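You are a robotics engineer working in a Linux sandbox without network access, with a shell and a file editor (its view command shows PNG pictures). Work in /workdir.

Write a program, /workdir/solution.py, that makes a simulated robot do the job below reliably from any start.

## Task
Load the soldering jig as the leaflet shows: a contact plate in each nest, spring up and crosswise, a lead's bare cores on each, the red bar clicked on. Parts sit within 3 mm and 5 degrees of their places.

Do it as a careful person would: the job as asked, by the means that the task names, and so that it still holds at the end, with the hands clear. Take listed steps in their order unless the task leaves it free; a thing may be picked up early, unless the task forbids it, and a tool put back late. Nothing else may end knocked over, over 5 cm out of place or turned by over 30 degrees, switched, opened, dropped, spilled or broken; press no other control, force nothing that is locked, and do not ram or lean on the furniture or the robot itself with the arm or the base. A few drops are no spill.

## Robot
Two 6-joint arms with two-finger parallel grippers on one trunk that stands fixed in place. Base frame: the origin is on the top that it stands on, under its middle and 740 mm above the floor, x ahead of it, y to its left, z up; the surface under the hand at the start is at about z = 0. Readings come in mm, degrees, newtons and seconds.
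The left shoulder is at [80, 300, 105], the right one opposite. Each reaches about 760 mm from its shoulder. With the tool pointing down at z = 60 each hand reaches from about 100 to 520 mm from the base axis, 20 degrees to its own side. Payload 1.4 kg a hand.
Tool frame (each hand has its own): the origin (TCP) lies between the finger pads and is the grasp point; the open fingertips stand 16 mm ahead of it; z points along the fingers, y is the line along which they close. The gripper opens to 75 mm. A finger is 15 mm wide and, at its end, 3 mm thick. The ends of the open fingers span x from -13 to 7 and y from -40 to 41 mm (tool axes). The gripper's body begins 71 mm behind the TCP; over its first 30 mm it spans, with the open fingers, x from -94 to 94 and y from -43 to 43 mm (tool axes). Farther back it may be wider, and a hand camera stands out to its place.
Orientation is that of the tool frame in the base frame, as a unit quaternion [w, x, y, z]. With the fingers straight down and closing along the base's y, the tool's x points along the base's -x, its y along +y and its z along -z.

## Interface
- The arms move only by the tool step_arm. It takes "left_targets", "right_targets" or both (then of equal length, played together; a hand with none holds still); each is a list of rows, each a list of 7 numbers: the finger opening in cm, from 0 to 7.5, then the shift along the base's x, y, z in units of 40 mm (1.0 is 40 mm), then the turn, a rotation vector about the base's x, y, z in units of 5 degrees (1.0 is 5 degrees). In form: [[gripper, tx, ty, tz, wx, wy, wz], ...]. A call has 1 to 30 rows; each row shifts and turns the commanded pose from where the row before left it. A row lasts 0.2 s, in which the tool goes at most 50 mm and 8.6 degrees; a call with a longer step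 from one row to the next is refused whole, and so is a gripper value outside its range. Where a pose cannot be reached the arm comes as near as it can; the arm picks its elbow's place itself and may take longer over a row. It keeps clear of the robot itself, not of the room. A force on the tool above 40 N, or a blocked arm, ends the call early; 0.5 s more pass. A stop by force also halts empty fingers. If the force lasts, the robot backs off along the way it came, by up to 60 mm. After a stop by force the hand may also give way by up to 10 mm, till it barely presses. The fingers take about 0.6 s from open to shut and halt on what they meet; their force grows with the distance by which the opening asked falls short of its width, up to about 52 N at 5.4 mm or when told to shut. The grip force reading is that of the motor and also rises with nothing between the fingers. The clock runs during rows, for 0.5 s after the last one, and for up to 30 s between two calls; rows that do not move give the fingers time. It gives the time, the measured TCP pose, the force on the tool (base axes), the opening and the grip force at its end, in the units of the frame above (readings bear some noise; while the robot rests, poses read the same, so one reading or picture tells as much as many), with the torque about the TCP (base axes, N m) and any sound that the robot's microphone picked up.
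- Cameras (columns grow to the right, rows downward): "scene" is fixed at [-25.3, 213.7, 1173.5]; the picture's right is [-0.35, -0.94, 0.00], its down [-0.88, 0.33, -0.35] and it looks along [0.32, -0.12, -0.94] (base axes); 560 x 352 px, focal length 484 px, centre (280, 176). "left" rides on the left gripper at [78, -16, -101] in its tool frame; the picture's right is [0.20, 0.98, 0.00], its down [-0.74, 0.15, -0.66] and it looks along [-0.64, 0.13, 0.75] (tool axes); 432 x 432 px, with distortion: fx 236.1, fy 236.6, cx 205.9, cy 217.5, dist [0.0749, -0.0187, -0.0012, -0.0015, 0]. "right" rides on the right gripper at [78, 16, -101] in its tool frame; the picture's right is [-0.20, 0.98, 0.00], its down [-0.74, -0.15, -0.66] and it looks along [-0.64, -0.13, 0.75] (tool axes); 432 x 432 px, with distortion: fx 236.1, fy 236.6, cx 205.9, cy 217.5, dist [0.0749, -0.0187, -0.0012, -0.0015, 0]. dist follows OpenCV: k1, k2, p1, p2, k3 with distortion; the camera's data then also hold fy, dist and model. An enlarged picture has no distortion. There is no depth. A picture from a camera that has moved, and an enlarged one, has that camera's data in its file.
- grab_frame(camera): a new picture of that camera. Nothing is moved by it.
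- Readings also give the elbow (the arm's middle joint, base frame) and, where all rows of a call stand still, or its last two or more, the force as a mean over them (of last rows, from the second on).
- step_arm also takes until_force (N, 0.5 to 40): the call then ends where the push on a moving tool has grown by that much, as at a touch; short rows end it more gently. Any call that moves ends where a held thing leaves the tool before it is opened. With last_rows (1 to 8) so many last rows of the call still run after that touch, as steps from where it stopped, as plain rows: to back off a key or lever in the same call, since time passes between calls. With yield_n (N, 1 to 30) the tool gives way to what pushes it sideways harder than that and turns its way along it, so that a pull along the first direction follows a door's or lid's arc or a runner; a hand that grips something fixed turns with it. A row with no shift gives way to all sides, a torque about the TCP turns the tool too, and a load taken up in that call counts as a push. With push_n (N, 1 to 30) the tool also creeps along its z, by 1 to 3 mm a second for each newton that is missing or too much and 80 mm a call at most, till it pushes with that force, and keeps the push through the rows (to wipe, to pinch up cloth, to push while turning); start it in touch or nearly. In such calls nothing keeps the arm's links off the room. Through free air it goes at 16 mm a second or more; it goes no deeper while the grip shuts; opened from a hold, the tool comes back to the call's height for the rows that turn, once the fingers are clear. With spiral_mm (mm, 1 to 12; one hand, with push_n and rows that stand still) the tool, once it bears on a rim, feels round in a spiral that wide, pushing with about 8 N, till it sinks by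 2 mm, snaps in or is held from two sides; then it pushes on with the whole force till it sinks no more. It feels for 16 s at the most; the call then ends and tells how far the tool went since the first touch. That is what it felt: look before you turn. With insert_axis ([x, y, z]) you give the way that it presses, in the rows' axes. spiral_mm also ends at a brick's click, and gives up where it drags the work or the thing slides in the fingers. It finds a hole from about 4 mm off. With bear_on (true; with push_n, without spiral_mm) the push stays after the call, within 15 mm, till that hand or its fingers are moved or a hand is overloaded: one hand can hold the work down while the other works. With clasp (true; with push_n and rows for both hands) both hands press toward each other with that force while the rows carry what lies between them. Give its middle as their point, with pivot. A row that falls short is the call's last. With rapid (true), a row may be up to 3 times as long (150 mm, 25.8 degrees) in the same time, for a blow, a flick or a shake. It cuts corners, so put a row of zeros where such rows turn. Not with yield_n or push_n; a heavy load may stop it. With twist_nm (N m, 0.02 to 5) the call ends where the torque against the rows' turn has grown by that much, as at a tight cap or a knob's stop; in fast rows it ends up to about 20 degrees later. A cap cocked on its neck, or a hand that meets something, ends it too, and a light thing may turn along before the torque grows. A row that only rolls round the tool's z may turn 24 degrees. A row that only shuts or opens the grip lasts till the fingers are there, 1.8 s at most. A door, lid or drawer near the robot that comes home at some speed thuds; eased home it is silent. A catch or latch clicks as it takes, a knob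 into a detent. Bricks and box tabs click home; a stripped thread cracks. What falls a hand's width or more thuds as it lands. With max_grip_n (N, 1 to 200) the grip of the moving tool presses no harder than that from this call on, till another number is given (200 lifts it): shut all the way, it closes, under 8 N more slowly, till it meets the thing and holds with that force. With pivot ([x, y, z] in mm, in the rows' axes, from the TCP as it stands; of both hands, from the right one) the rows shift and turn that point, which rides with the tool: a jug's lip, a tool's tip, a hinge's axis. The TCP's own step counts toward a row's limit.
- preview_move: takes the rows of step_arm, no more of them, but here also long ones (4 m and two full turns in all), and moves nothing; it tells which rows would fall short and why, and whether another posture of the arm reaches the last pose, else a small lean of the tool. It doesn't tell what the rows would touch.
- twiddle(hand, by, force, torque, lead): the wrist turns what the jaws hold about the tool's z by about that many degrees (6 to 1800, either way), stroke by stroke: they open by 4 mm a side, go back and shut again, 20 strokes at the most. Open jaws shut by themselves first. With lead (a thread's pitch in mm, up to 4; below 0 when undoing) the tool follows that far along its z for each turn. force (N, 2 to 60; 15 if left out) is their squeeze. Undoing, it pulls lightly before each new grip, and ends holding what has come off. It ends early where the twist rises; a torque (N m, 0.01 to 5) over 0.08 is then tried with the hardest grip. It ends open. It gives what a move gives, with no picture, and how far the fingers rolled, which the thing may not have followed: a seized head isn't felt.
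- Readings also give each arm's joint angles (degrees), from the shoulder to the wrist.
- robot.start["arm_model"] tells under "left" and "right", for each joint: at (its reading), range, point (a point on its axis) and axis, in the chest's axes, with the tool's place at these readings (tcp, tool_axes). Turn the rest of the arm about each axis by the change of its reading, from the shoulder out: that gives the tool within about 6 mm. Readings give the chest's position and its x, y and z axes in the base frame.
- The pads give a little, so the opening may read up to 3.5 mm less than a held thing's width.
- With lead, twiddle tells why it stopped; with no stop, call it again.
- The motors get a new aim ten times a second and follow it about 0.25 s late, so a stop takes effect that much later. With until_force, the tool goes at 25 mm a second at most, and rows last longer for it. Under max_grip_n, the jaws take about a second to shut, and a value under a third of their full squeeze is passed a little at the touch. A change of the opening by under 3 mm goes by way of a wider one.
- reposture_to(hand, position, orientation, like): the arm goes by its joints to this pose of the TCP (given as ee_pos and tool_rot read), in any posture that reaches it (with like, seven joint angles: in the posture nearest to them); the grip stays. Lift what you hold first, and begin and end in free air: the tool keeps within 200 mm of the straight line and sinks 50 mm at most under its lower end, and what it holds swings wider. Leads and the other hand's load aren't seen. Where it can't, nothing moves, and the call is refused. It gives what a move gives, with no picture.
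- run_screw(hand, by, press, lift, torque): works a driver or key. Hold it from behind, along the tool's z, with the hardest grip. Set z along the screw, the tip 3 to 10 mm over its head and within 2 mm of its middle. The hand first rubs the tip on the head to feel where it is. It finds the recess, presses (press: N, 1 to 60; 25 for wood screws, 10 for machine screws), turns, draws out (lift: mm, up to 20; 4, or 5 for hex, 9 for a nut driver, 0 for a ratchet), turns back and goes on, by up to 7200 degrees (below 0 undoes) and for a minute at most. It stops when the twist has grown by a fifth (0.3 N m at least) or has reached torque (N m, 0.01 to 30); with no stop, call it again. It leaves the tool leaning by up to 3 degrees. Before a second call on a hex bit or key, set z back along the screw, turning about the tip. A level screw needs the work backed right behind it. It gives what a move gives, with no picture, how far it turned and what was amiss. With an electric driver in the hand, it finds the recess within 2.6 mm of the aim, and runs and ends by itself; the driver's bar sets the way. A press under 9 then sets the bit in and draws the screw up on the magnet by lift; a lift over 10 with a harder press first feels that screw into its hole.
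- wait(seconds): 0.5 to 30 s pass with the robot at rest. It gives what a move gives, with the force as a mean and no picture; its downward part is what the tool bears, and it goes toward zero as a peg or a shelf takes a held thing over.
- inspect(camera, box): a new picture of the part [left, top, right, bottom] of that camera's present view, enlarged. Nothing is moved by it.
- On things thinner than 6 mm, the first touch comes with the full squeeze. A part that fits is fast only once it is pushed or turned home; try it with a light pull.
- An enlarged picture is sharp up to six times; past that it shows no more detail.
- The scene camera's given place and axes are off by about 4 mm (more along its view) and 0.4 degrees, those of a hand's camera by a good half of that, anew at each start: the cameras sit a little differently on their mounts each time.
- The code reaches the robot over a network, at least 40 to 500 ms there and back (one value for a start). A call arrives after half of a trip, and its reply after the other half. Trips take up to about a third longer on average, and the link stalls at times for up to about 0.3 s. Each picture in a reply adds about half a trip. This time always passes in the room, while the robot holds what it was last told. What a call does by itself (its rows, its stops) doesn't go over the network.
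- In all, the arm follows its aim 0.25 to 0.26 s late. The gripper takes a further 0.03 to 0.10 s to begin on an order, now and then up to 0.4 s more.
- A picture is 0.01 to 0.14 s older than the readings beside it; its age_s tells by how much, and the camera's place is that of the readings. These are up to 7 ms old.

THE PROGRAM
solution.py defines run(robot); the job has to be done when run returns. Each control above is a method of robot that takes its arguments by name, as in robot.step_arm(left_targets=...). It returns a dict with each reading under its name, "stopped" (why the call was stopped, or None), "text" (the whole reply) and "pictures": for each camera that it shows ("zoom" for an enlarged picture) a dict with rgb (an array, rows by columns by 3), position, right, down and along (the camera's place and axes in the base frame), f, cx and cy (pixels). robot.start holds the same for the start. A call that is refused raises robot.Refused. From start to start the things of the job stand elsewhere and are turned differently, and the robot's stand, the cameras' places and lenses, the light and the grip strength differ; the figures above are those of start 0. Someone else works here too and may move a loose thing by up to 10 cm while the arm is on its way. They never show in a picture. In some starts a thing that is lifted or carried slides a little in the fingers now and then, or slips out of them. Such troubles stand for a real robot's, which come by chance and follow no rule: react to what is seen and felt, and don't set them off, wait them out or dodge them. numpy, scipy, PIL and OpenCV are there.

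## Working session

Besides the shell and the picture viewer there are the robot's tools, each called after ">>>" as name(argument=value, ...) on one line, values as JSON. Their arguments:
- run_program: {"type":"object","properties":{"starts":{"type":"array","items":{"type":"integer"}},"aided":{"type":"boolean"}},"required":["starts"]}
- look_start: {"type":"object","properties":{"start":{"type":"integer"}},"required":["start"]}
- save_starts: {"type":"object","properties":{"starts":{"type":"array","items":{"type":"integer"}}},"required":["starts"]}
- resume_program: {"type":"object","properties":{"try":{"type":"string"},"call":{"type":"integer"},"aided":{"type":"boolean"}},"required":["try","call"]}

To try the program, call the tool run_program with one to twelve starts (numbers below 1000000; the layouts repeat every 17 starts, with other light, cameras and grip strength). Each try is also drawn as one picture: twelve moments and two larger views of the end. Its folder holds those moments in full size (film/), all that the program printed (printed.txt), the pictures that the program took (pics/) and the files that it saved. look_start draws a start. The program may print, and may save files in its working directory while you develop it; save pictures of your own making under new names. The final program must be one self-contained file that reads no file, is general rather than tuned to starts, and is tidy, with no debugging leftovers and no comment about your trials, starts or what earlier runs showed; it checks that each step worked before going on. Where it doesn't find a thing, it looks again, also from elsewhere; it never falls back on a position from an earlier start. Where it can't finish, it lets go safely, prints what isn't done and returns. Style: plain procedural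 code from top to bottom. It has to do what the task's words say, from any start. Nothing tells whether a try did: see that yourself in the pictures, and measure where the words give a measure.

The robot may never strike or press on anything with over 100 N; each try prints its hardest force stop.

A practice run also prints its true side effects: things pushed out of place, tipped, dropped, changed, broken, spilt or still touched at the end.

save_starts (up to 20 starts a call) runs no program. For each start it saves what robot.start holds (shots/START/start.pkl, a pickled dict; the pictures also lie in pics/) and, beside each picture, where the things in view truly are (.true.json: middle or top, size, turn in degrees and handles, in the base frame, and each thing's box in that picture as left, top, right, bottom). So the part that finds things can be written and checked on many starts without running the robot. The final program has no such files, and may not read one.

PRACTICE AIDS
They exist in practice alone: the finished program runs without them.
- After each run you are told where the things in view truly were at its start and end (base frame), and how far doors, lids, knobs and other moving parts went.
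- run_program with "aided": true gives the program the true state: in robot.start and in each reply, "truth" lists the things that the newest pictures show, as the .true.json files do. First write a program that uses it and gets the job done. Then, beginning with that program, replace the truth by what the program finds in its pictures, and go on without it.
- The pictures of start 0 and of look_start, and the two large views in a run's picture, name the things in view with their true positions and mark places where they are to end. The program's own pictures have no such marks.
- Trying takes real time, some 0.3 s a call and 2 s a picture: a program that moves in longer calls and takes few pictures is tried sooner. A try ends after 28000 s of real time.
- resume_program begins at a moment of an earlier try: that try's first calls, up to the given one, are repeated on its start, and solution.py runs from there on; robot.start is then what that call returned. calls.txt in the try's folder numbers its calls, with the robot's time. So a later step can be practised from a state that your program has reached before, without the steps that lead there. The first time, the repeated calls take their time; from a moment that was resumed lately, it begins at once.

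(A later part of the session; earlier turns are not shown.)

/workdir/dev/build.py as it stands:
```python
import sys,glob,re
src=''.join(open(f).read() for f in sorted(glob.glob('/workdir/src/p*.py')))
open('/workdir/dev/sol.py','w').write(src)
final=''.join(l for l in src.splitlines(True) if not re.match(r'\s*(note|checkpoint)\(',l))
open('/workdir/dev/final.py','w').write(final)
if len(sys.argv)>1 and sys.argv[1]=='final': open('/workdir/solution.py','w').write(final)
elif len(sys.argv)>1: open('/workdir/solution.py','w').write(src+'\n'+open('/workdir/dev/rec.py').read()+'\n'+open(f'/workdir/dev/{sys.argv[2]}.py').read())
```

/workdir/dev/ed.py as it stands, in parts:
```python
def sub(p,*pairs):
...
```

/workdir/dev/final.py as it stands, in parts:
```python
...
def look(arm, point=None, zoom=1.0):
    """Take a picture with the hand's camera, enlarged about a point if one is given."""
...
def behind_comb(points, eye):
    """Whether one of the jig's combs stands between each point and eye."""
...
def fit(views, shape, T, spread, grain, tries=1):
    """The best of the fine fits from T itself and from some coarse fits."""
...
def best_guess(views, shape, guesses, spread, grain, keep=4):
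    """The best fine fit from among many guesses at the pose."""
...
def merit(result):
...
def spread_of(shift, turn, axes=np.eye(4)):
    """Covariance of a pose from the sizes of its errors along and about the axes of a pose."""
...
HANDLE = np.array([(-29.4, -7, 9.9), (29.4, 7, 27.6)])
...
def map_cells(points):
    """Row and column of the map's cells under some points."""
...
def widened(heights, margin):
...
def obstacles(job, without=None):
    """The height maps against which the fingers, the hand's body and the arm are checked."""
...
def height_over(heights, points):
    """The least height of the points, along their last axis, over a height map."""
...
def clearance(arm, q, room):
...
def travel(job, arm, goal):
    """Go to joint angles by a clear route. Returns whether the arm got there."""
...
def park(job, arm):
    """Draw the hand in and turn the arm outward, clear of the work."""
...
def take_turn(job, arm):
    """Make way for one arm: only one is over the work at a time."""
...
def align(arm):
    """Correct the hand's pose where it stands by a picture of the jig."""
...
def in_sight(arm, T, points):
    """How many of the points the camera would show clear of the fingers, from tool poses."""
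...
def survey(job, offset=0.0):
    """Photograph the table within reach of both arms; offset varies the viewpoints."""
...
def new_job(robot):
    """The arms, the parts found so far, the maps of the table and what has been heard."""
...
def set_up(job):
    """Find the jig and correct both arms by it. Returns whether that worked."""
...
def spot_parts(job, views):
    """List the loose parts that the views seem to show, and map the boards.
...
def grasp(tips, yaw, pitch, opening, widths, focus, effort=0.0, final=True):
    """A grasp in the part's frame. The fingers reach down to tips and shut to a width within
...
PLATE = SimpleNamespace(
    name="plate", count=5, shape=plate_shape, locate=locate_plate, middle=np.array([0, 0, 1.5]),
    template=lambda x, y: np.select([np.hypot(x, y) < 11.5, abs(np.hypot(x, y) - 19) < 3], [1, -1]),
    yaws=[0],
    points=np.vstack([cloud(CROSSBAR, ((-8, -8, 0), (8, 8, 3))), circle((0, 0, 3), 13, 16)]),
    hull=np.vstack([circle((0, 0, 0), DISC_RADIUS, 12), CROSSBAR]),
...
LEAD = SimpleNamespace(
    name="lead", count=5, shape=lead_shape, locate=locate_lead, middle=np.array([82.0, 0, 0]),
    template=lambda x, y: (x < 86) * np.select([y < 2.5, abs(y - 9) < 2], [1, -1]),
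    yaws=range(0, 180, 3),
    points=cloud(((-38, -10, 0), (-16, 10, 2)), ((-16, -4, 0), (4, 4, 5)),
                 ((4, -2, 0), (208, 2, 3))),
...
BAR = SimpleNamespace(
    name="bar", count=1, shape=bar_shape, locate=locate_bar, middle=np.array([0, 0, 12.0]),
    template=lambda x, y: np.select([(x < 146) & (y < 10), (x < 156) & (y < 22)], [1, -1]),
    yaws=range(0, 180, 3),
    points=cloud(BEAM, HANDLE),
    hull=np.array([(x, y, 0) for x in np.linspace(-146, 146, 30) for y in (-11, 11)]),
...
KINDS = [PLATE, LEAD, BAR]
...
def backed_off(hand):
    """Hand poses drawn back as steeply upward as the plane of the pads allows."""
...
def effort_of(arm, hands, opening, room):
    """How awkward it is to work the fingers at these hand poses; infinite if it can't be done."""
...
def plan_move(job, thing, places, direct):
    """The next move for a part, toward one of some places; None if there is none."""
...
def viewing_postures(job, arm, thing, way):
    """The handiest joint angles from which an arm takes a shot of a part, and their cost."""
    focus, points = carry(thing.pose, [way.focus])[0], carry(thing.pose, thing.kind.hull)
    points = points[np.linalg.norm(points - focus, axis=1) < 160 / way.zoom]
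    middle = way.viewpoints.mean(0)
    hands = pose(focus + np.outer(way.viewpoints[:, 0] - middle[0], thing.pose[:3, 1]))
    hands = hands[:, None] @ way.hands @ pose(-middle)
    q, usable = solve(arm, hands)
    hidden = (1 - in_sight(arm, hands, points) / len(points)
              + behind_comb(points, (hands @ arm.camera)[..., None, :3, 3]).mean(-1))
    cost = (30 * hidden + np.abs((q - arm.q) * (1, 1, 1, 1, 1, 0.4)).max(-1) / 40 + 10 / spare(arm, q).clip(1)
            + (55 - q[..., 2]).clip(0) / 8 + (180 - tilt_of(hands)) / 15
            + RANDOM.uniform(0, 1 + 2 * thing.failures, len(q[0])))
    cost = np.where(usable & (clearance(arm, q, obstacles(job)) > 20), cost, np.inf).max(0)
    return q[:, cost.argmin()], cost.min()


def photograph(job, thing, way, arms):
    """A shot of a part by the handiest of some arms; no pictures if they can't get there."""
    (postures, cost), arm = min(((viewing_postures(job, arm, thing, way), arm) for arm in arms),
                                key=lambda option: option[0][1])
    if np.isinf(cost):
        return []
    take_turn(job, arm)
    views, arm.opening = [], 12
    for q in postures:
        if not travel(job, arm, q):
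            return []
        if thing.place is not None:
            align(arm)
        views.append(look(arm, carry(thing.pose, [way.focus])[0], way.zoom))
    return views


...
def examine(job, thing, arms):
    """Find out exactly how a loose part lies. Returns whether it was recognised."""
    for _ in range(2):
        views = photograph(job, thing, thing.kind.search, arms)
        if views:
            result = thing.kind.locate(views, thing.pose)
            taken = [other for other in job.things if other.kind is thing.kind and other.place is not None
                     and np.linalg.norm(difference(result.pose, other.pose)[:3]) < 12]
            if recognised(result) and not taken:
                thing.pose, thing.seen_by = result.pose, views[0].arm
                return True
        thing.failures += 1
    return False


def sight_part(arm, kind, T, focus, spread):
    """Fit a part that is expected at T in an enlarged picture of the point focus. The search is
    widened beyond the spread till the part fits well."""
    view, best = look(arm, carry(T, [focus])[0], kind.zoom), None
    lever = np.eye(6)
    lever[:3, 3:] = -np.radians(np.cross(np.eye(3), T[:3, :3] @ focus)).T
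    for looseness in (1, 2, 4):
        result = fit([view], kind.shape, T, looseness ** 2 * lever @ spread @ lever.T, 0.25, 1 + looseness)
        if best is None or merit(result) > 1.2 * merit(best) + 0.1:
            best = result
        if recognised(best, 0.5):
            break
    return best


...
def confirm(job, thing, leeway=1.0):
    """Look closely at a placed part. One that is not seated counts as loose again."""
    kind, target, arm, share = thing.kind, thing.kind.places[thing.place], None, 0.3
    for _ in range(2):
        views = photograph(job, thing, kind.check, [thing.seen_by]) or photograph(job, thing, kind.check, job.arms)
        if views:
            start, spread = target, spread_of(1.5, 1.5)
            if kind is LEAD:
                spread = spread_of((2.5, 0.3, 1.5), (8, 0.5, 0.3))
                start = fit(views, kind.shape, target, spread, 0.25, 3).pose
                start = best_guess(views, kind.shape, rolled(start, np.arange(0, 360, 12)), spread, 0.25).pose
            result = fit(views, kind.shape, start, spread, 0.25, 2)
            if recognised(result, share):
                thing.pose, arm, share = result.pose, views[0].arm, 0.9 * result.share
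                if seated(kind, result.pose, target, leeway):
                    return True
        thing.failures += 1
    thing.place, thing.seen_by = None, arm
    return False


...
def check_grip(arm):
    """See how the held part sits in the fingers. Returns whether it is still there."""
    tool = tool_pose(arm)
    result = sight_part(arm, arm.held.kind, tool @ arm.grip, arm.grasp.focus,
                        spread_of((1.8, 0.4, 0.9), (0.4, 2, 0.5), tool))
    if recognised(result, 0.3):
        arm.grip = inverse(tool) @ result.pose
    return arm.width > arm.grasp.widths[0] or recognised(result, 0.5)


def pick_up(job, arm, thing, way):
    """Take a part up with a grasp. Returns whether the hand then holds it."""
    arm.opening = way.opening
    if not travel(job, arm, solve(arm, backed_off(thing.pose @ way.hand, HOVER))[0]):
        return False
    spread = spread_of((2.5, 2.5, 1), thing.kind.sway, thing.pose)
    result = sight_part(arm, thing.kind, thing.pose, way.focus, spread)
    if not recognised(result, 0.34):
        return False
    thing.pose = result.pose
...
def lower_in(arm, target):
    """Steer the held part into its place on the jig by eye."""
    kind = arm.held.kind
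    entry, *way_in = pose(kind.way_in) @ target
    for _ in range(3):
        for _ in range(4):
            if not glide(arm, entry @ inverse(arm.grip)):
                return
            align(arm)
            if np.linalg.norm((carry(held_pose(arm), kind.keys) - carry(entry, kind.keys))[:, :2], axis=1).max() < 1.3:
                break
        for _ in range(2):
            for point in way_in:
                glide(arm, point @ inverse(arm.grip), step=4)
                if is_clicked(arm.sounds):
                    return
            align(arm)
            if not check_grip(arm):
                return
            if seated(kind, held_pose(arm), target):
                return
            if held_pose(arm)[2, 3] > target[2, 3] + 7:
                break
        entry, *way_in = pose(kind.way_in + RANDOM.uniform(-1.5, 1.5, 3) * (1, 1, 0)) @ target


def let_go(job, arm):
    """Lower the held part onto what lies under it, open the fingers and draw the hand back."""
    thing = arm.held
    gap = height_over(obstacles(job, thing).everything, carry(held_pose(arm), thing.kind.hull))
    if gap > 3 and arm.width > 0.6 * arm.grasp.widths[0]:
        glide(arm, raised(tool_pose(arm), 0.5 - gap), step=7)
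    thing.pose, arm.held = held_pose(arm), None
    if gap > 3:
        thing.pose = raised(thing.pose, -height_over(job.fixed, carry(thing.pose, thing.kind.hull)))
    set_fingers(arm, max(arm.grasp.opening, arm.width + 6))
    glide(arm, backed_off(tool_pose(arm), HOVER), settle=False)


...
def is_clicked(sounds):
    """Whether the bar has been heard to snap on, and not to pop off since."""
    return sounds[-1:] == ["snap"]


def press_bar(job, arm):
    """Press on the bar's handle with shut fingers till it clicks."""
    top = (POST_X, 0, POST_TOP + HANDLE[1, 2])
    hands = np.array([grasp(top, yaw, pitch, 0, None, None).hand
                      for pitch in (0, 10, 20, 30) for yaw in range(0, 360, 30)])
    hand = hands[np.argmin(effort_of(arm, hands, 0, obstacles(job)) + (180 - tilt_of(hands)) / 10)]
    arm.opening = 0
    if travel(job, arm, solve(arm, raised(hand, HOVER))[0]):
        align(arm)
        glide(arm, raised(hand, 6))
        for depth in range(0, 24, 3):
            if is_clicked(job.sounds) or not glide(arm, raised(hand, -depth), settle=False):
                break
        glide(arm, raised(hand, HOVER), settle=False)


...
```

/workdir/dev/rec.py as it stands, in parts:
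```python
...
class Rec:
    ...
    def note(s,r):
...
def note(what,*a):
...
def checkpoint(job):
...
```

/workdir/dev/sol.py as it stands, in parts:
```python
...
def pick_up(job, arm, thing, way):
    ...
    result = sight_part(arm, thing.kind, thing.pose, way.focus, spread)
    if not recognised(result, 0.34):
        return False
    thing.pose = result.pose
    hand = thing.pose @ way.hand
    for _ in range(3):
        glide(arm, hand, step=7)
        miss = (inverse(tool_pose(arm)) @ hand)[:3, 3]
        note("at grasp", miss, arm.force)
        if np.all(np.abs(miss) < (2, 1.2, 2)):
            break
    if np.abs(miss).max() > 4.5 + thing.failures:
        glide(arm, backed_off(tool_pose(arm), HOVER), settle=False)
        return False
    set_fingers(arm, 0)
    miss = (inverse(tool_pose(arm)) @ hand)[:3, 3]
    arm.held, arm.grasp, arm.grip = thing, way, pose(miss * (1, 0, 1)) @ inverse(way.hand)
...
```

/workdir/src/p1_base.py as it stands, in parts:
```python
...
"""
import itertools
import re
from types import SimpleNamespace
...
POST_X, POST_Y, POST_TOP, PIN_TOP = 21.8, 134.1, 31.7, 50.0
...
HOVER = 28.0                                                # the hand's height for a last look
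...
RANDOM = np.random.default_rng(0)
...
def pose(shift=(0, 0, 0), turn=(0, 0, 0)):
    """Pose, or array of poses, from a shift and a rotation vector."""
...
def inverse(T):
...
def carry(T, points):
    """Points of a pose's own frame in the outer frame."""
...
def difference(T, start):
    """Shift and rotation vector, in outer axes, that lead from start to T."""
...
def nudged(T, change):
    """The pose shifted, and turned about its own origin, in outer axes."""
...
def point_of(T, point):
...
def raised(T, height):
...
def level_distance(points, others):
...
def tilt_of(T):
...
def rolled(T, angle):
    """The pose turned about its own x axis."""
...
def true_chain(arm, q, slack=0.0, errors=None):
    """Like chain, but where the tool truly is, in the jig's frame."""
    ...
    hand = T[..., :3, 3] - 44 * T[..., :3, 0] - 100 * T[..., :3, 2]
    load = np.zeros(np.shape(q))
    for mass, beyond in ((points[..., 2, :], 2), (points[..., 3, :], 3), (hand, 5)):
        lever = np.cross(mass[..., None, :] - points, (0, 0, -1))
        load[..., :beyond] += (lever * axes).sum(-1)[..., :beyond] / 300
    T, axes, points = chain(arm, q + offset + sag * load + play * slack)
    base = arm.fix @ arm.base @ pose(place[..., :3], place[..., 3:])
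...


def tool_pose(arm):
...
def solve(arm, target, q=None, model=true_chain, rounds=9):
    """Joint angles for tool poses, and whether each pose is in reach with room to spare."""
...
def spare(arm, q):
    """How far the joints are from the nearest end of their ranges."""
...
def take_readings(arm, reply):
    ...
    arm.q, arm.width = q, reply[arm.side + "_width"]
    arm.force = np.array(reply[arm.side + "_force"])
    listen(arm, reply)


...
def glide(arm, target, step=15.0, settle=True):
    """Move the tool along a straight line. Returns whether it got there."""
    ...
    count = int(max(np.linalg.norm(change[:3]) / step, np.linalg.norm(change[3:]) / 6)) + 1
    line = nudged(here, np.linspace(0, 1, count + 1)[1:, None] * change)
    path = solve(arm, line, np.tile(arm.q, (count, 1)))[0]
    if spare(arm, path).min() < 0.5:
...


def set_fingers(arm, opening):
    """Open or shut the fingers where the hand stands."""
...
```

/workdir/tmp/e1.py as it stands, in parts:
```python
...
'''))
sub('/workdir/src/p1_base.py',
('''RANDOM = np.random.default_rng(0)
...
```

```bash
cd /workdir && cat > src/p9_handle.py <<'EOF'


# ---------------------------------------------------------------------------------------------
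# Looking at a part

def viewing_postures(job, arm, thing, way):
    """The handiest joint angles from which an arm takes a shot of a part, and their cost."""
    focus, points = point_of(thing.pose, way.focus), carry(thing.pose, thing.kind.hull)
    points = points[np.linalg.norm(points - focus, axis=1) < 160 / way.zoom]
    middle = way.viewpoints.mean(0)
    hands = pose(focus + np.outer(way.viewpoints[:, 0] - middle[0], thing.pose[:3, 1]))
    hands = hands[:, None] @ way.hands @ pose(-middle)
    q, usable = solve(arm, hands)
    hidden = (1 - in_sight(arm, hands, points) / len(points)
              + behind_comb(points, (hands @ arm.camera)[..., None, :3, 3]).mean(-1))
    journey = np.abs((q - arm.q) * (1, 1, 1, 1, 1, 0.4)).max(-1)
    strain = 10 / spare(arm, q).clip(1) + (55 - q[..., 2]).clip(0) / 8 + (180 - tilt_of(hands)) / 15
    variety = RANDOM.uniform(0, 1 + 2 * thing.failures, len(way.hands))
    usable &= clearance(arm, q, obstacles(job)) > 20
    cost = np.where(usable, 30 * hidden + journey / 40 + strain + variety, np.inf).max(0)
    return q[:, cost.argmin()], cost.min()


def photograph(job, thing, way, arms):
    """A shot of a part by the handiest of some arms; no pictures if they can't get there."""
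    (postures, cost), arm = min(((viewing_postures(job, arm, thing, way), arm) for arm in arms),
                                key=lambda option: option[0][1])
    if np.isinf(cost):
        return []
    take_turn(job, arm)
    views, arm.opening = [], 12
    for q in postures:
        if not travel(job, arm, q):
            return []
        if thing.place is not None:
            align(arm)
        views.append(look(arm, point_of(thing.pose, way.focus), way.zoom))
    return views


def recognised(result, share=0.36):
    return result.edges >= 24 and result.share > share


def parts_of(job, kind, placed):
    return [thing for thing in job.things
            if thing.kind is kind and (thing.place is not None) == placed]


def examine(job, thing, arms):
    """Find out exactly how a loose part lies. Returns whether it was recognised."""
    for _ in range(2):
        views = photograph(job, thing, thing.kind.search, arms)
        if views:
            result = thing.kind.locate(views, thing.pose)
            note("examine", thing, result, views)
            taken = any(np.linalg.norm(result.pose[:3, 3] - other.pose[:3, 3]) < 12
                        for other in parts_of(job, thing.kind, True))
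            if recognised(result) and not taken:
                thing.pose, thing.seen_by = result.pose, views[0].arm
                return True
        thing.failures += 1
    return False


def sight_part(arm, kind, T, focus, spread):
    """Fit a part that is expected at T in an enlarged picture of the point focus. The search is
    widened beyond the spread till the part fits well."""
    view, best = look(arm, point_of(T, focus), kind.zoom), None
    lever = np.eye(6)
    lever[:3, 3:] = -np.radians(np.cross(np.eye(3), T[:3, :3] @ focus)).T
    spread = lever @ spread @ lever.T
    for looseness in (1, 2, 4):
        result = fit([view], kind.shape, T, looseness ** 2 * spread, 0.25, 1 + looseness)
        if best is None or merit(result) > 1.2 * merit(best) + 0.1:
            best = result
        if recognised(best, 0.5):
            break
    note("sight", SimpleNamespace(kind=kind, pose=T), best, [view])
    return best


def seated(kind, T, target, leeway=1.0):
    change = difference(T, target) / leeway
    return np.all((change > kind.limits[0]) & (change < kind.limits[1]))


def fit_placed(views, kind, target):
    """Fit a plate or a lead near its place. A lead may have rolled by any angle."""
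    if kind is PLATE:
        return fit(views, kind.shape, target, spread_of(1.5, 1.5), 0.25, 2)
    spread = spread_of((2.5, 0.3, 1.5), (8, 0.5, 0.3))
    T = fit(views, kind.shape, target, spread, 0.25, 3).pose
    T = best_guess(views, kind.shape, rolled(T, np.arange(0, 360, 12)), spread, 0.25).pose
    return fit(views, kind.shape, T, spread, 0.25, 2)


def confirm(job, thing, leeway=1.0):
    """Look closely at a placed part. One that is not seated counts as loose again."""
    kind, target, arm, share = thing.kind, thing.kind.places[thing.place], None, 0.3
    for _ in range(2):
        views = (photograph(job, thing, kind.check, [thing.seen_by])
                 or photograph(job, thing, kind.check, job.arms))
        if views:
            result = fit_placed(views, kind, target)
            note("confirm", SimpleNamespace(kind=kind, pose=target), result, views)
            if recognised(result, share):
                thing.pose, arm, share = result.pose, views[0].arm, 0.9 * result.share
                if seated(kind, result.pose, target, leeway):
                    return True
        thing.failures += 1
    thing.place, thing.seen_by = None, arm
    return False


# ---------------------------------------------------------------------------------------------
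# Handling a part

def check_grip(arm):
    """See how the held part sits in the fingers. Returns whether it is still there."""
    tool = tool_pose(arm)
    result = sight_part(arm, arm.held.kind, tool @ arm.grip, arm.grasp.focus,
                        spread_of((1.8, 0.4, 0.9), (0.4, 2, 0.5), tool))
    if recognised(result, 0.3):
        arm.grip = inverse(tool) @ result.pose
    return arm.width > arm.grasp.widths[0] or recognised(result, 0.5)


def pick_up(job, arm, thing, way):
    """Take a part up with a grasp. Returns whether the hand then holds it."""
    arm.opening = way.opening
    if not travel(job, arm, solve(arm, backed_off(thing.pose @ way.hand))[0]):
        return False
    spread = spread_of((2.5, 2.5, 1), thing.kind.sway, thing.pose)
    result = sight_part(arm, thing.kind, thing.pose, way.focus, spread)
    if not recognised(result, 0.34):
        return False
    thing.pose = result.pose
    hand = thing.pose @ way.hand
    for _ in range(3):
        glide(arm, hand, step=7)
        miss = (inverse(tool_pose(arm)) @ hand)[:3, 3]
        note("at grasp", miss, arm.force)
        if np.all(np.abs(miss) < (2, 1.2, 2)):
            break
    if np.abs(miss).max() > 4.5 + thing.failures:
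        glide(arm, backed_off(tool_pose(arm)), settle=False)
        return False
    set_fingers(arm, 0)
    miss = (inverse(tool_pose(arm)) @ hand)[:3, 3]
    arm.held, arm.grasp, arm.grip = thing, way, pose(miss * (1, 0, 1)) @ inverse(way.hand)
    note("shut", arm.width)
    if arm.width > way.widths[1]:
        return False
    lifted = raised(tool_pose(arm), HOVER)
    on_board = widened(job.boards, 10)[map_cells(point_of(thing.pose, (-8, 0, 0)))] > 0
    if thing.kind is LEAD and on_board:
        # Spades that lie between the rack's teeth can jam there. Rocking the lead frees them.
        note("rock")
        for height, roll in ((5, 22), (11, -22)):
            glide(arm, raised(rolled(thing.pose, roll), height) @ inverse(arm.grip), settle=False)
    glide(arm, lifted, settle=False)
    note("lifted", arm.width, arm.force)
    return check_grip(arm)


def held_pose(arm):
    return tool_pose(arm) @ arm.grip


def lower_in(arm, target):
    """Steer the held part into its place on the jig by eye."""
    kind = arm.held.kind
    entry, *way_in = pose(kind.way_in) @ target
    for _ in range(3):
        for _ in range(4):
            if not glide(arm, entry @ inverse(arm.grip)):
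                return
            align(arm)
            note("hover", difference(held_pose(arm), entry))
            misses = level_distance(carry(held_pose(arm), kind.keys), carry(entry, kind.keys))
            if misses.max() < 1.3:
                break
        for _ in range(2):
            for point in way_in:
                glide(arm, point @ inverse(arm.grip), step=4)
                if is_clicked(arm.sounds):
                    return
            align(arm)
            if not check_grip(arm):
                return
            note("down", arm.force, difference(held_pose(arm), target))
            if seated(kind, held_pose(arm), target):
                return
            if held_pose(arm)[2, 3] > target[2, 3] + 7:
                break
        entry, *way_in = pose(kind.way_in + RANDOM.uniform(-1.5, 1.5, 3) * (1, 1, 0)) @ target


def let_go(job, arm):
    """Lower the held part onto what lies under it, open the fingers and draw the hand back."""
    thing = arm.held
    gap = height_over(obstacles(job, thing).everything, carry(held_pose(arm), thing.kind.hull))
    if gap > 3 and arm.width > 0.6 * arm.grasp.widths[0]:
        glide(arm, raised(tool_pose(arm), 0.5 - gap), step=7)
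    thing.pose, arm.held = held_pose(arm), None
    if gap > 3:
        thing.pose = raised(thing.pose, -height_over(job.fixed, carry(thing.pose, thing.kind.hull)))
    set_fingers(arm, max(arm.grasp.opening, arm.width + 6))
    glide(arm, backed_off(tool_pose(arm)), settle=False)


def put_down(job, arm, target, exact):
    """Carry the held part to a target and leave it there. Returns whether it is then seen."""
    thing = arm.held
    arrived = travel(job, arm, solve(arm, raised(target, HOVER + 6) @ inverse(arm.grip))[0])
    if arrived and exact:
        align(arm)
    if arrived and check_grip(arm):
        if exact:
            lower_in(arm, target)
        else:
            glide(arm, raised(target, 0.5) @ inverse(arm.grip), step=7)
    let_go(job, arm)
    if exact:
        align(arm)
    spread = spread_of((1.5, 1.5, 1), thing.kind.sway, thing.pose)
    result = sight_part(arm, thing.kind, thing.pose, arm.grasp.focus, spread)
    if recognised(result, 0.33):
        thing.pose = result.pose
    note("left", difference(thing.pose, target))
    return recognised(result, 0.33)


def is_clicked(sounds):
    """Whether the bar has been heard to snap on, and not to pop off since."""
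    return sounds[-1:] == ["snap"]


def press_bar(job, arm):
    """Press on the bar's handle with shut fingers till it clicks."""
    top = np.array([POST_X, 0, POST_TOP + HANDLE[1, 2]])
    hands = np.array([grasp(top, yaw, pitch, 0, None, None).hand
                      for pitch in (0, 10, 20, 30) for yaw in range(0, 360, 30)])
    hand = hands[np.argmin(effort_of(arm, hands, 0, obstacles(job)) + (180 - tilt_of(hands)) / 10)]
    arm.opening = 0
    if travel(job, arm, solve(arm, raised(hand, HOVER))[0]):
        align(arm)
        glide(arm, raised(hand, 6))
        for depth in range(0, 24, 3):
            if is_clicked(job.sounds) or not glide(arm, raised(hand, -depth), settle=False):
                break
            note("press", depth, tool_pose(arm)[:3, 3], arm.force)
        glide(arm, raised(hand, HOVER), settle=False)
EOF
cat > src/pa_main.py <<'EOF'


# ---------------------------------------------------------------------------------------------
# The job

def empty_places(job, kind):
    taken = [thing.place for thing in parts_of(job, kind, True)]
    return [place for place in range(len(kind.places)) if place not in taken]


def bring(job, thing, direct):
    """Move a part, in several moves if need be, to an empty place; if not direct, only out of the
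    way. Returns whether that worked."""
    kind, empty = thing.kind, empty_places(job, thing.kind)
    for _ in range(8):
        checkpoint(job)
        move = plan_move(job, thing, kind.places[empty], direct)
        if move is None:
            return False
        note("plan", thing.kind.name, move.arm.side, move.goal, move.target[:3, 3], "tilt %.0f" % tilt_of(move.target), difference(move.grasp.hand, pose(turn=(0, 180, 0))), move.grasp.opening)
        arm, exact = move.arm, move.goal is not None
        if thing.seen_by is not arm and not examine(job, thing, [arm]):
            return False
        take_turn(job, arm)
        job.sounds.clear()
        seen = pick_up(job, arm, thing, move.grasp) and put_down(job, arm, move.target, exact)
        if arm.held:
            let_go(job, arm)
        there = seen and np.linalg.norm(thing.pose[:3, 3] - move.target[:3, 3]) < 6
        if exact and (there or job.sounds):
            thing.place = empty[move.goal]
            if kind is BAR or confirm(job, thing):
                return True
            seen = thing.seen_by is not None
        elif seen and not direct:
            return True
        thing.failures += exact or not seen
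        if not seen and not examine(job, thing, [arm]):
            return False
    return False


def in_the_way(job, kind):
    """The parts that lie where one of some kind is still to go: those of other kinds, if any."""
    wanted = KDTree(carry(kind.places[empty_places(job, kind)], kind.points).reshape(-1, 3)[:, :2])
    later = KINDS[KINDS.index(kind) + 1:]
    things = [thing for thing in job.things if (thing.place is None or thing.kind in later)
              and wanted.query(carry(thing.pose, thing.kind.points)[:, :2])[0].min() < 6]
    return [thing for thing in things if thing.kind is not kind] or things


def load(job, kind):
    """Bring all parts of one kind to their places. Returns whether that worked."""
    surveys, lost = 0, False
    for _ in range(50):
        placed, loose = parts_of(job, kind, True), parts_of(job, kind, False)
        if len(placed) == kind.count:
            return True
        if not loose or lost and len(placed + loose) < kind.count:
            if surveys == 5:
                return False
            spot_parts(job, survey(job, RANDOM.uniform(-1, 1)))
            surveys, lost = surveys + 1, False
            continue
        blocking = in_the_way(job, kind)
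        unchecked = [thing for thing in blocking if not thing.seen_by]
        thing = max(unchecked or blocking or loose, key=lambda thing: thing.score)
        thing.place = None
        if thing.seen_by:
            done = bring(job, thing, thing.kind is kind and len(blocking) < 2)
        else:
            done = examine(job, thing, job.arms)
        if not done:
            job.things, lost = [other for other in job.things if other is not thing], True
    return False


def clear_hands(job):
    for arm in job.arms:
        if arm.held:
            let_go(job, arm)
        park(job, arm)


def load_jig(job):
    """Load the jig, going back wherever a step has not held. Returns what is not done, or None."""
    for _ in range(5):
        for kind in (PLATE, LEAD):
            if not load(job, kind):
                return f"not every {kind.name} is in its place, and the bar is not on"
        note("LOADED")
        checkpoint(job)
        plates, leads = parts_of(job, PLATE, True), parts_of(job, LEAD, True)
        if not all([confirm(job, thing, 1.4) for thing in plates + leads]):
            continue
        if not load(job, BAR):
            return "the bar is not on"
        bar = parts_of(job, BAR, True)[0]
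        arm = bar.seen_by
        if not is_clicked(job.sounds):
            press_bar(job, arm)
        clear_hands(job)
        take_readings(arm, arm.robot.wait(seconds=2))
        note("CLICKED", job.sounds)
        if is_clicked(job.sounds):
            return None
        # A lead whose grommet rides on the rail lifts the bar. It is the one farthest back.
        bar.place = min(leads, key=lambda lead: lead.pose[0, 3]).place = None
    return "the bar has not clicked on"


def run(robot):
    job = new_job(robot)
    undone = "the jig was not found, so nothing is loaded"
    try:
        if set_up(job):
            spot_parts(job, survey(job) + job.views)
            undone = load_jig(job)
    except robot.Refused as refusal:
        undone = f"the jig is not fully loaded, as a move was refused ({refusal})"
    with contextlib.suppress(robot.Refused):
        clear_hands(job)
    print(f"Not done: {undone}." if undone else "The jig is loaded and the bar has clicked on.")
EOF
python3 - <<'EOF'
import sys; sys.path.insert(0,'dev')
from ed import sub
sub('src/p1_base.py',('import itertools\n','import contextlib\nimport itertools\n'))
EOF
python3 dev/build.py dev t_job; awk 'length>100{print FILENAME": "FNR": "length}' dev/final.py; wc dev/final.py; python3 -m pyflakes dev/final.py 2>&1 | head; ls tmp/*.py; cat tmp/p.py; cat dev/off.py
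```

```text
 1827 10991 84934 dev/final.py
python3.13: No module named pyflakes
tmp/a.py
tmp/b.py
tmp/c.py
tmp/c2.py
tmp/c3.py
tmp/c4.py
tmp/c5.py
tmp/c6.py
tmp/c7.py
tmp/c8.py
tmp/d.py
tmp/e1.py
tmp/e2.py
tmp/e3.py
tmp/f.py
tmp/f2.py
tmp/lay.py
tmp/m1.py
tmp/mont.py
tmp/o.py
tmp/ortho.py
tmp/p.py
tmp/q.py
tmp/r.py
tmp/r2.py
tmp/r3.py
tmp/r4.py
tmp/r5.py
tmp/r6.py
tmp/s.py
tmp/t.py
tmp/t2.py
tmp/tr.py
tmp/z.py
# planner over all layouts, from truth
import sys; sys.path.insert(0,'/workdir/dev')
from off import *
for s in map(int,sys.argv[1:]):
    T={}
    for f in glob.glob(f'shots/{s}/**/*.true.json',recursive=True):
        d=json.load(open(f)); d=d if isinstance(d,list) else d.get('things',d)
        for t in d: T[(t['name'],tuple(t['centre']))]=t
    T=list(T.values()); tin=[t for t in T if 'tin' in t['name']]
    o=np.array([tin[0]['centre'][0]-253,tin[0]['centre'][1]+510,0]) if tin else {0:(377,0,0),10:(327,0,0),16:(327,-50,0)}[s]
    class R: start=pickle.load(open(f'shots/{s}/start.pkl','rb'))
    job=new_job(R)
    for a in job.arms: a.base=pose(-np.array(o))
    job.fixed=fixed_heights(); job.far=widened(job.fixed,46); job.boards=np.zeros_like(job.fixed); job.unseen=job.fixed>9999
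    for t in T:
        P=pose(np.array(t['centre'])-o,(0,0,t['yaw']))
        k=PLATE if 'contact' in t['name'] else LEAD if 'stripped' in t['name'] else BAR if 'clamp bar' in t['name'] else None
        if k: job.things.append(SimpleNamespace(kind=k,place=None,failures=0,pose=P@{'plate':pose((0,0,-7)),'lead':pose(turn=(0,0,90))@pose((-83.3,0,0)),'bar':pose((0,0,-14))}[k.name]))
        elif 'rack' in t['name'] or 'board' in t['name']:
            h=np.array(t['size'])/2; L=carry(inverse(P),map_points(0)); job.boards[(abs(L[...,:2])<h[:2]).all(-1)]=18
    out=[]; t0=time.time()
    for k in (PLATE,LEAD,BAR):
        L=[t for t in job.things if t.kind is k]; free=list(range(len(k.places)))
        for th in L:
            st=''
            for n in range(5):
                idx=free
                m=plan_move(job,th,k.places[idx],True)
                if m is None: st+='FAIL'; break
                th.pose=m.target; st+=m.arm.side[0].upper()+'%.0f'%m.effort
                if m.goal is not None: st+='>%d'%idx[m.goal]; free.remove(idx[m.goal]); break
            out.append(st)
        out.append('|')
        if k is not BAR: out.append(str([round(float(min(viewing_postures(job,a,th,k.check)[1] for a in job.arms))) if th.pose[2,3]>21.9 else -1 for th in L]))
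    print(s,o[:2],*out,'%.0fs'%(time.time()-t0),flush=True)
import sys,pickle,glob,time,json; sys.path.insert(0,'/workdir/dev')
import subprocess; subprocess.run(['python3','/workdir/dev/build.py'])
import sol
sol.note=lambda *a:None
from sol import *
np.set_printoptions(precision=2,suppress=True,linewidth=170)
def replay(run):
    """arms and views rebuilt from a recording"""
    d=pickle.load(open(f'/workdir/runs/{run}/rec.pkl','rb'))
    class R:
        start=d['start']
        def inspect(s=None,**k): return R.cur
    arms={s:new_arm(R,s) for s in('left','right')}; views=[]
    for i,(n,k,r) in enumerate(d['log']):
        if n=='step_arm': take_readings(arms['left' if 'left_targets' in k else 'right'],r)
        if n=='inspect' and k['camera'] in arms: R.cur=r; v=look(arms[k['camera']]); v.i=i; views.append(v)
    return d,list(arms.values()),views
def draw(v,items=(),sc=1,mask=False,text=None):
    im=cv2.resize(v.rgb[:,:,::-1],None,fx=sc,fy=sc,interpolation=cv2.INTER_CUBIC if sc>=1 else cv2.INTER_AREA).copy()
    if mask:
        for c in cv2.findContours(v.free,cv2.RETR_LIST,cv2.CHAIN_APPROX_NONE)[0]: cv2.polylines(im,[((c+.5)*sc).astype(np.int32)],True,(255,128,0))
    for k,(shape,T) in enumerate(items):
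        P=carry(T,shape(carry(inverse(T),[v.pose[:3,3]])[0])[:,:3]); P=P[carry(inverse(v.pose),P)[:,2]>20]
        for u,w in (project(v,P)+.5)*sc-.5:
            if abs(u)<3000 and abs(w)<3000: cv2.circle(im,(int(round(u*8)),int(round(w*8))),6,[(0,255,0),(0,255,255),(255,255,0),(255,0,255)][k%4],-1,cv2.LINE_AA,3)
    if text: cv2.putText(im,text,(3,14),0,.45,(0,255,255),1)
    return im
def grid(g,cols):
    H=max(i.shape[0] for i in g);W=max(i.shape[1] for i in g)
    g=[cv2.copyMakeBorder(i,0,H-i.shape[0],0,W-i.shape[1],0) for i in g]
    while len(g)%cols: g.append(np.zeros_like(g[0]))
    return np.vstack([np.hstack(g[i:i+cols]) for i in range(0,len(g),cols)])
def show(g,cols=4): cv2.imwrite('/workdir/tmp/m.png',grid(list(g),cols))
def load(run):
    d=pickle.load(open(f'/workdir/runs/{run}/rec.pkl','rb'))
    for t in d['job'].things: t.kind=getattr(sol,t.kind.upper())
    return d
def base_of(job,k=0):
    a=job.arms[k]; return a.base@pose(a.errors[:3],a.errors[3:6])
def true_base(d):
    """robot base in the jig frame, from the truth of the fixed stock (tin at jig (260,-510))"""
    tin=[t for t in d['truth'] if 'tin' in t['name']][0]['centre']; return pose((253-tin[0],-510-tin[1],0))
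def true_pose(d,t):
    return true_base(d)@pose(t['centre'],(0,0,t['yaw']+90*('stripped' in t['name'])))
from scipy.optimize import least_squares
def learn_shape(mk,P0,S,groups,rounds=(2.5,2,1.5,1,.8,.5,.5),sig=(3,3,1.5,1,1,1)):
    """groups: list of [views,T]; fits params and poses"""
    p=np.array(P0,float); n=len(p); T0=[T for _,T in groups]
    for R in rounds:
        obs=[]
        for gi,(V,T) in enumerate(groups):
            for v in V:
                eye=carry(inverse(T),[v.pose[:3,3]])[0]; E=mk(p)(eye); W=carry(T,E[:,:3]); px=project(v,W)
                nn=unit(project(v,W+.1*E[:,3:6]@T[:3,:3].T)-px)[:,::-1]*(1,-1); sc=v.f/np.linalg.norm(eye); w=max(.8,R*sc/5)
                st=np.diff(sample(log_colours(v,w),px[:,None]+nn[:,None]*w*np.arange(-6.5,7)[:,None]),axis=1)
                g=np.where(E[:,None,6:].any(-1),(st*E[:,None,6:]).sum(-1),abs(st).max(-1))
                i=g[:,1:-1].argmax(1)+1; k=np.arange(len(g)); a,b,c=g[k,i-1],g[k,i],g[k,i+1]
                ok=(b>.03)&(b>a)&(b>c)&(sample(v.free,px)>.99); off=w*(i-6+.5*(a-c)/np.minimum(a-2*b+c,-1e-6))
                obs.append((gi,v,eye,px+nn*off[:,None],nn,ok,sc))
        def res(x):
            out=[(x[:n]-P0)/S]; Ts=[nudged(T,x[n+6*j:n+6*j+6]) for j,(_,T) in enumerate(groups)]; f=mk(x[:n])
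            out+=[difference(T,t0)/sig for T,t0 in zip(Ts,T0)]
            for gi,v,eye,px,nn,ok,sc in obs:
                E=f(eye)
                out.append(((project(v,carry(Ts[gi],E[:,:3]))-px)*nn).sum(1)[ok]/sc/(R/3) if len(E)==len(ok) else np.zeros(ok.sum()))
            return np.concatenate(out)
        x=np.r_[p,np.zeros(6*len(groups))]; r0=res(x); J=np.array([(res(x+1e-4*e)-r0)/1e-4 for e in np.eye(len(x))]).T; dx=0*x
        for _ in range(8):
            w=1/(1+(r0+J@dx)**2)**2; w[:len(x)]=1; dx=-np.linalg.solve(J.T@(J*w[:,None]),J.T@(w*r0))
        x=x+dx; p=x[:n]; e=np.median(abs(r0+J@dx))*R/3
        for j,g in enumerate(groups): g[1]=nudged(g[1],x[n+6*j:n+6*j+6])
    print(p,'median mm',round(e,3)); return p
def centre_of(kind,T):
    return carry(T,[{'plate':(0,0,7),'lead':(83.3,0,0),'bar':(0,0,14)}[kind.name]])[0]
def compare(d,kind,T,truth=None):
    c=centre_of(kind,T); L=[t for t in (truth or d['truth']) if {'plate':'contact','lead':'stripped','bar':'bar'}[kind.name] in t['name']]
    t=min(L,key=lambda t:np.linalg.norm(true_pose(d,t)[:3,3]-c)); P=true_pose(d,t)
    return f"{kind.name} at {np.round(P[:3,3]).astype(int)} err {np.round(c-P[:3,3],1)} yaw {wrapped(yaw_of(T)-yaw_of(P)):.0f} tilt {tilt_of(T):.0f}/{t['tilt']}"
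def fat(v,arms=None):
    v=SimpleNamespace(**vars(v)); v.rgb=cv2.imdecode(v.rgb,1); v.free=cv2.imdecode(v.free,0); v.maps={}
    if arms: v.arm=arms[v.arm=='right']
    return v
KIND={'plate':PLATE,'lead':LEAD,'bar':BAR}
def shown(run): return pickle.load(open(f'/workdir/runs/{run}/shown.pkl','rb'))
def cp(run,n=None):
    import gzip
    f=f'/workdir/runs/{run}/cp{n}.pkl' if n else sorted(glob.glob(f'/workdir/runs/{run}/cp*.pkl'),key=lambda f:int(f.split('cp')[-1][:-4]))[0]
    job=pickle.load(gzip.open(f))
    for t in job.things: t.kind=KIND[t.kind]; t.seen_by={a.side:a for a in job.arms}.get(t.seen_by)
    return job
```

```bash
cd /workdir && cat > dev/lint.py <<'EOF'
import ast,builtins,symtable,re
src=open('/workdir/dev/final.py').read(); tree=ast.parse(src)
top=symtable.symtable(src,'f','exec'); defined={s.get_name() for s in top.get_symbols() if s.is_assigned() or s.is_imported() or s.is_namespace()}
used={n.id for n in ast.walk(tree) if isinstance(n,ast.Name) and isinstance(n.ctx,ast.Load)}
print('unused globals',defined-used-{'run'})
def walk(t):
    for s in t.get_symbols():
        if s.is_global() and s.is_referenced() and s.get_name() not in defined and not hasattr(builtins,s.get_name()): print('UNDEFINED',t.get_name(),s.get_name())
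    for c in t.get_children(): walk(c)
walk(top)
sigs={f.name:f for f in tree.body if isinstance(f,ast.FunctionDef)}
for f in sigs.values():
    loads={n.id for n in ast.walk(f) if isinstance(n,ast.Name) and isinstance(n.ctx,ast.Load)}
    stores={n.id for n in ast.walk(f) if isinstance(n,ast.Name) and isinstance(n.ctx,ast.Store)}|{a.arg for a in f.args.args}
    if stores-loads-{'_'}: print('unused local',f.name,stores-loads-{'_'})
    if stores&defined: print('shadows',f.name,stores&defined)
for n in ast.walk(tree):
    if isinstance(n,ast.Call) and isinstance(n.func,ast.Name) and n.func.id in sigs and not any(isinstance(a,ast.Starred) for a in n.args):
        a=sigs[n.func.id].args; k=len(n.args)+len(n.keywords)
        if not a.vararg and not a.kwarg and not len(a.args)-len(a.defaults)<=k<=len(a.args): print('ARGS',n.func.id,n.lineno)
attrs_w={k.arg for n in ast.walk(tree) if isinstance(n,ast.Call) and getattr(n.func,'id','') in('SimpleNamespace','altered') for k in n.keywords}|{n.attr for n in ast.walk(tree) if isinstance(n,ast.Attribute) and isinstance(n.ctx,ast.Store)}
attrs_r={n.attr for n in ast.walk(tree) if isinstance(n,ast.Attribute) and isinstance(n.ctx,ast.Load)}
print('fields never read',attrs_w-attrs_r)
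print('long',[i+1 for i,l in enumerate(src.splitlines()) if len(l)>100], 'lines',len(src.splitlines()))
EOF
python3 dev/lint.py; sed -i "s/+'%.0f'%m.effort//" tmp/p.py; (timeout 500 python3 tmp/p.py 1 3 9 12 &  timeout 500 python3 tmp/p.py 7 8 11 13; wait); cat tmp/c6.py | head -30; cat tmp/c8.py | head -30; cat tmp/m1.py | head -30; nproc
```

```text
unused globals set()
shadows hand_pose {'yaw', 'pitch'}
shadows true_chain {'load'}
shadows take_readings {'x', 'y', 'z'}
shadows send {'opening'}
shadows glide {'line'}
shadows set_fingers {'opening'}
shadows finger_corners {'x', 'y', 'z'}
shadows look {'x', 'y', 'z'}
shadows rectangle {'z'}
shadows behind_comb {'z', 'y'}
shadows comb_teeth {'x', 'lane'}
unused local fingertip_shape {'eye'}
shadows fingertip_shape {'z'}
shadows plate_shape {'x', 'y'}
shadows grommet_outline {'x'}
shadows lead_shape {'x', 'y'}
shadows bar_shape {'x'}
shadows map_points {'x', 'y'}
shadows fixed_heights {'x', 'y', 'lane'}
shadows finger_points {'x', 'y', 'opening', 'z'}
shadows arched {'ahead'}
shadows rough_jig {'yaw'}
shadows in_sight {'x', 'y', 'z'}
shadows swing_pose {'pitch'}
shadows first_look {'pitch'}
shadows survey {'pitch'}
shadows match {'yaw'}
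shadows on_table {'ahead'}
shadows locate_plate {'yaw'}
shadows grasp {'opening', 'focus', 'yaw', 'pitch', 'effort'}
shadows shot {'focus', 'yaw', 'pitch'}
shadows effort_of {'opening', 'effort'}
shadows plan_by_rim {'pitch'}
shadows viewing_postures {'focus'}
shadows sight_part {'focus'}
shadows press_bar {'yaw', 'pitch'}
fields never read {None, 'force'}
long [] lines 1827
7 [327. 200.] L>2 L>4 L>3 L>1 | [2, 2, 2, 2] L>4 L>3 L>2 L>1 | [3, 3, 3, 3] RL>0 | 42s
1 [377. 150.] L>4 L>3 L>2 L>1 L>0 | [3, 3, 3, 3, 4] L>4 L>3 L>2 LL>1 L>0 | [3, 3, 3, 3, 3] RL>0 | 64s
8 [377. 250.] L>2 RL>0 | [2, 2] L>3 L>4 L>2 L>1 L>0 | [3, 3, 3, 3, 3] L>0 | 36s
3 [377. 250.] L>0 L>4 L>2 L>3 L>1 | [4, 3, 3, 3, 3] L>3 LL>4 L>2 L>1 L>0 | [3, 3, 3, 3, 4] RL>0 | 53s
11 [327.  50.] RL>4 RL>3 R>0 | [2, 2, 2] L>4 L>3 L>2 L>1 | [3, 3, 3, 3] R>0 | 47s
13 [377. 150.] RL>4 L>3 RL>2 | [3, 3, 3] L>4 L>3 L>2 L>1 L>0 | [3, 3, 3, 3, 3] R>1 | 56s
9 [377. 250.] L>0 L>2 L>1 L>4 | [3, 2, 2, 2] L>3 L>4 LL>2 L>1 LL>0 | [3, 3, 3, 3, 3] RL>1 | 65s
12 [377. 250.] L>4 L>2 L>0 L>3 L>1 | [2, 2, 2, 2, 2] L>3 L>2 L>4 LL>1 | [3, 3, 3, 3] L>0 | 46s
import sys; sys.path.insert(0,'/workdir/dev')
from off import *
import re
R={}
for run in sys.argv[1:]:
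    tr={int(m[1]):m[2] for l in open(f'runs/{run}/log.txt') for m in [re.search(r'confirm lead #(\d+).*TRUE \[\s*[\d.,]+\s+[-\d.,]+\s+(\d+)',l)] if m}
    for i,(n,what,k,T0,T,share,V) in enumerate(shown(run)):
        if k=='lead' and what=='confirm':
            V=[fat(v) for v in V]; target=pose((-92.8,T0[1,3],29.2))
            spread = spread_of((2.5, 0.3, 1.5), (8, 0.5, 0.3))
            start = fit(V, lead_shape, target, spread, 0.25, 3).pose
            start = best_guess(V, lead_shape, rolled(start, np.arange(0, 360, 12)), spread, 0.25).pose
            r = fit(V, lead_shape, start, spread, 0.25, 2); d=difference(r.pose,target)
            R.setdefault(tr.get(i),[]).append((r.share,*d[:5],int(run[-2:].strip('t')),i))
for k,v in R.items():
    v=np.array(v); print('TRUE z',k,len(v)); print(np.percentile(v[:,:6],[0,5,50,95,100],axis=0).round(2))
    if k!='27': print(v.round(1)[:14])
    else: print(v[(abs(v[:,4])>12)|(v[:,3]>1.1)|(v[:,0]<.33)].round(2))
import sys; sys.path.insert(0,'/workdir/dev')
from off import *
for run in sys.argv[1:]:
    for i,(n,what,k,T0,T,share,V) in enumerate(shown(run)):
        if k=='bar' and what=='examine':
            V=[fat(v) for v in V]; r=locate_bar(V,T0)
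            print(run,i,'%.2f -> %.2f/%d'%(share,r.share,r.edges),r.pose[:3,3],difference(r.pose,T))
import sys; sys.path.insert(0,'/workdir/dev')
import resource
from off import *
print('import',rss())
import tracemalloc; tracemalloc.start()
def peak(name,f):
    tracemalloc.reset_peak(); a=tracemalloc.get_traced_memory()[0]; t0=time.time(); r=f(); c,p=tracemalloc.get_traced_memory(); print(name,'kept %d peak %d MB rss %d %.1fs'%((c-a)>>20,(p-a)>>20,rss(),time.time()-t0)); return r
job=cp('025_start69'); V=peak('views',lambda:[fat(v,job.arms) for v in pickle.load(open('runs/025_start69/views.pkl','rb'))[0]]); print(len(V))
th=[t for t in job.things if t.kind is LEAD][0]
peak('spot',lambda:spot_parts(job,V))
for v in V: v.maps.clear()
2
```

```bash
cd /workdir && python3 - <<'EOF'
import sys; sys.path.insert(0,'dev')
from ed import sub
sub('src/p1_base.py',
 ('''    load = np.zeros(np.shape(q))''','''    moment = np.zeros(np.shape(q))'''),
 ('''        load[..., :beyond] +=''','''        moment[..., :beyond] +='''),
 ('sag * load','sag * moment'),
 ('''    line = nudged(here''','''    poses = nudged(here'''),
 ('solve(arm, line,','solve(arm, poses,'),
 ('''    arm.force = np.array(reply[arm.side + "_force"])\n''',''))
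open('dev/rec.py','a').write('''_take=take_readings
def take_readings(arm,reply):
    _take(arm,reply); arm.force=np.array(reply[arm.side+"_force"])
''')
EOF
python3 dev/build.py dev t_job; python3 dev/lint.py | grep -v shadows; python3 tmp/c6.py 026_start85 026_start89; python3 tmp/c8.py 026_start85; tail -n 12 tmp/m1.py; python3 tmp/m1.py
```

```text
unused globals set()
unused local fingertip_shape {'eye'}
fields never read {None}
long [] lines 1826
TRUE z 27 20
[[ 0.43 -0.01 -0.1  -1.09 -1.81 -0.05]
 [ 0.44  0.04 -0.09 -1.01 -1.24 -0.02]
 [ 0.52  0.31  0.01 -0.5  -0.23  0.12]
 [ 0.56  0.76  0.07  0.6   5.34  0.52]
 [ 0.58  1.14  0.13  1.23  5.85  0.58]]
[[ 0.45  0.18  0.13  1.23  5.85  0.58 85.   88.  ]]
026_start85 89 0.58 -> 0.58/399 [  60.59 -454.06    4.12] [ 0.01  0.   -0.12  0.03  0.02 -0.02]
import sys; sys.path.insert(0,'/workdir/dev')
import resource
from off import *
print('import',rss())
import tracemalloc; tracemalloc.start()
def peak(name,f):
    tracemalloc.reset_peak(); a=tracemalloc.get_traced_memory()[0]; t0=time.time(); r=f(); c,p=tracemalloc.get_traced_memory(); print(name,'kept %d peak %d MB rss %d %.1fs'%((c-a)>>20,(p-a)>>20,rss(),time.time()-t0)); return r
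job=cp('025_start69'); V=peak('views',lambda:[fat(v,job.arms) for v in pickle.load(open('runs/025_start69/views.pkl','rb'))[0]]); print(len(V))
th=[t for t in job.things if t.kind is LEAD][0]
peak('spot',lambda:spot_parts(job,V))
for v in V: v.maps.clear()
import 92
views kept 33 peak 36 MB rss 137 0.2s
47
spot kept 25 peak 83 MB rss 201 15.6s
```

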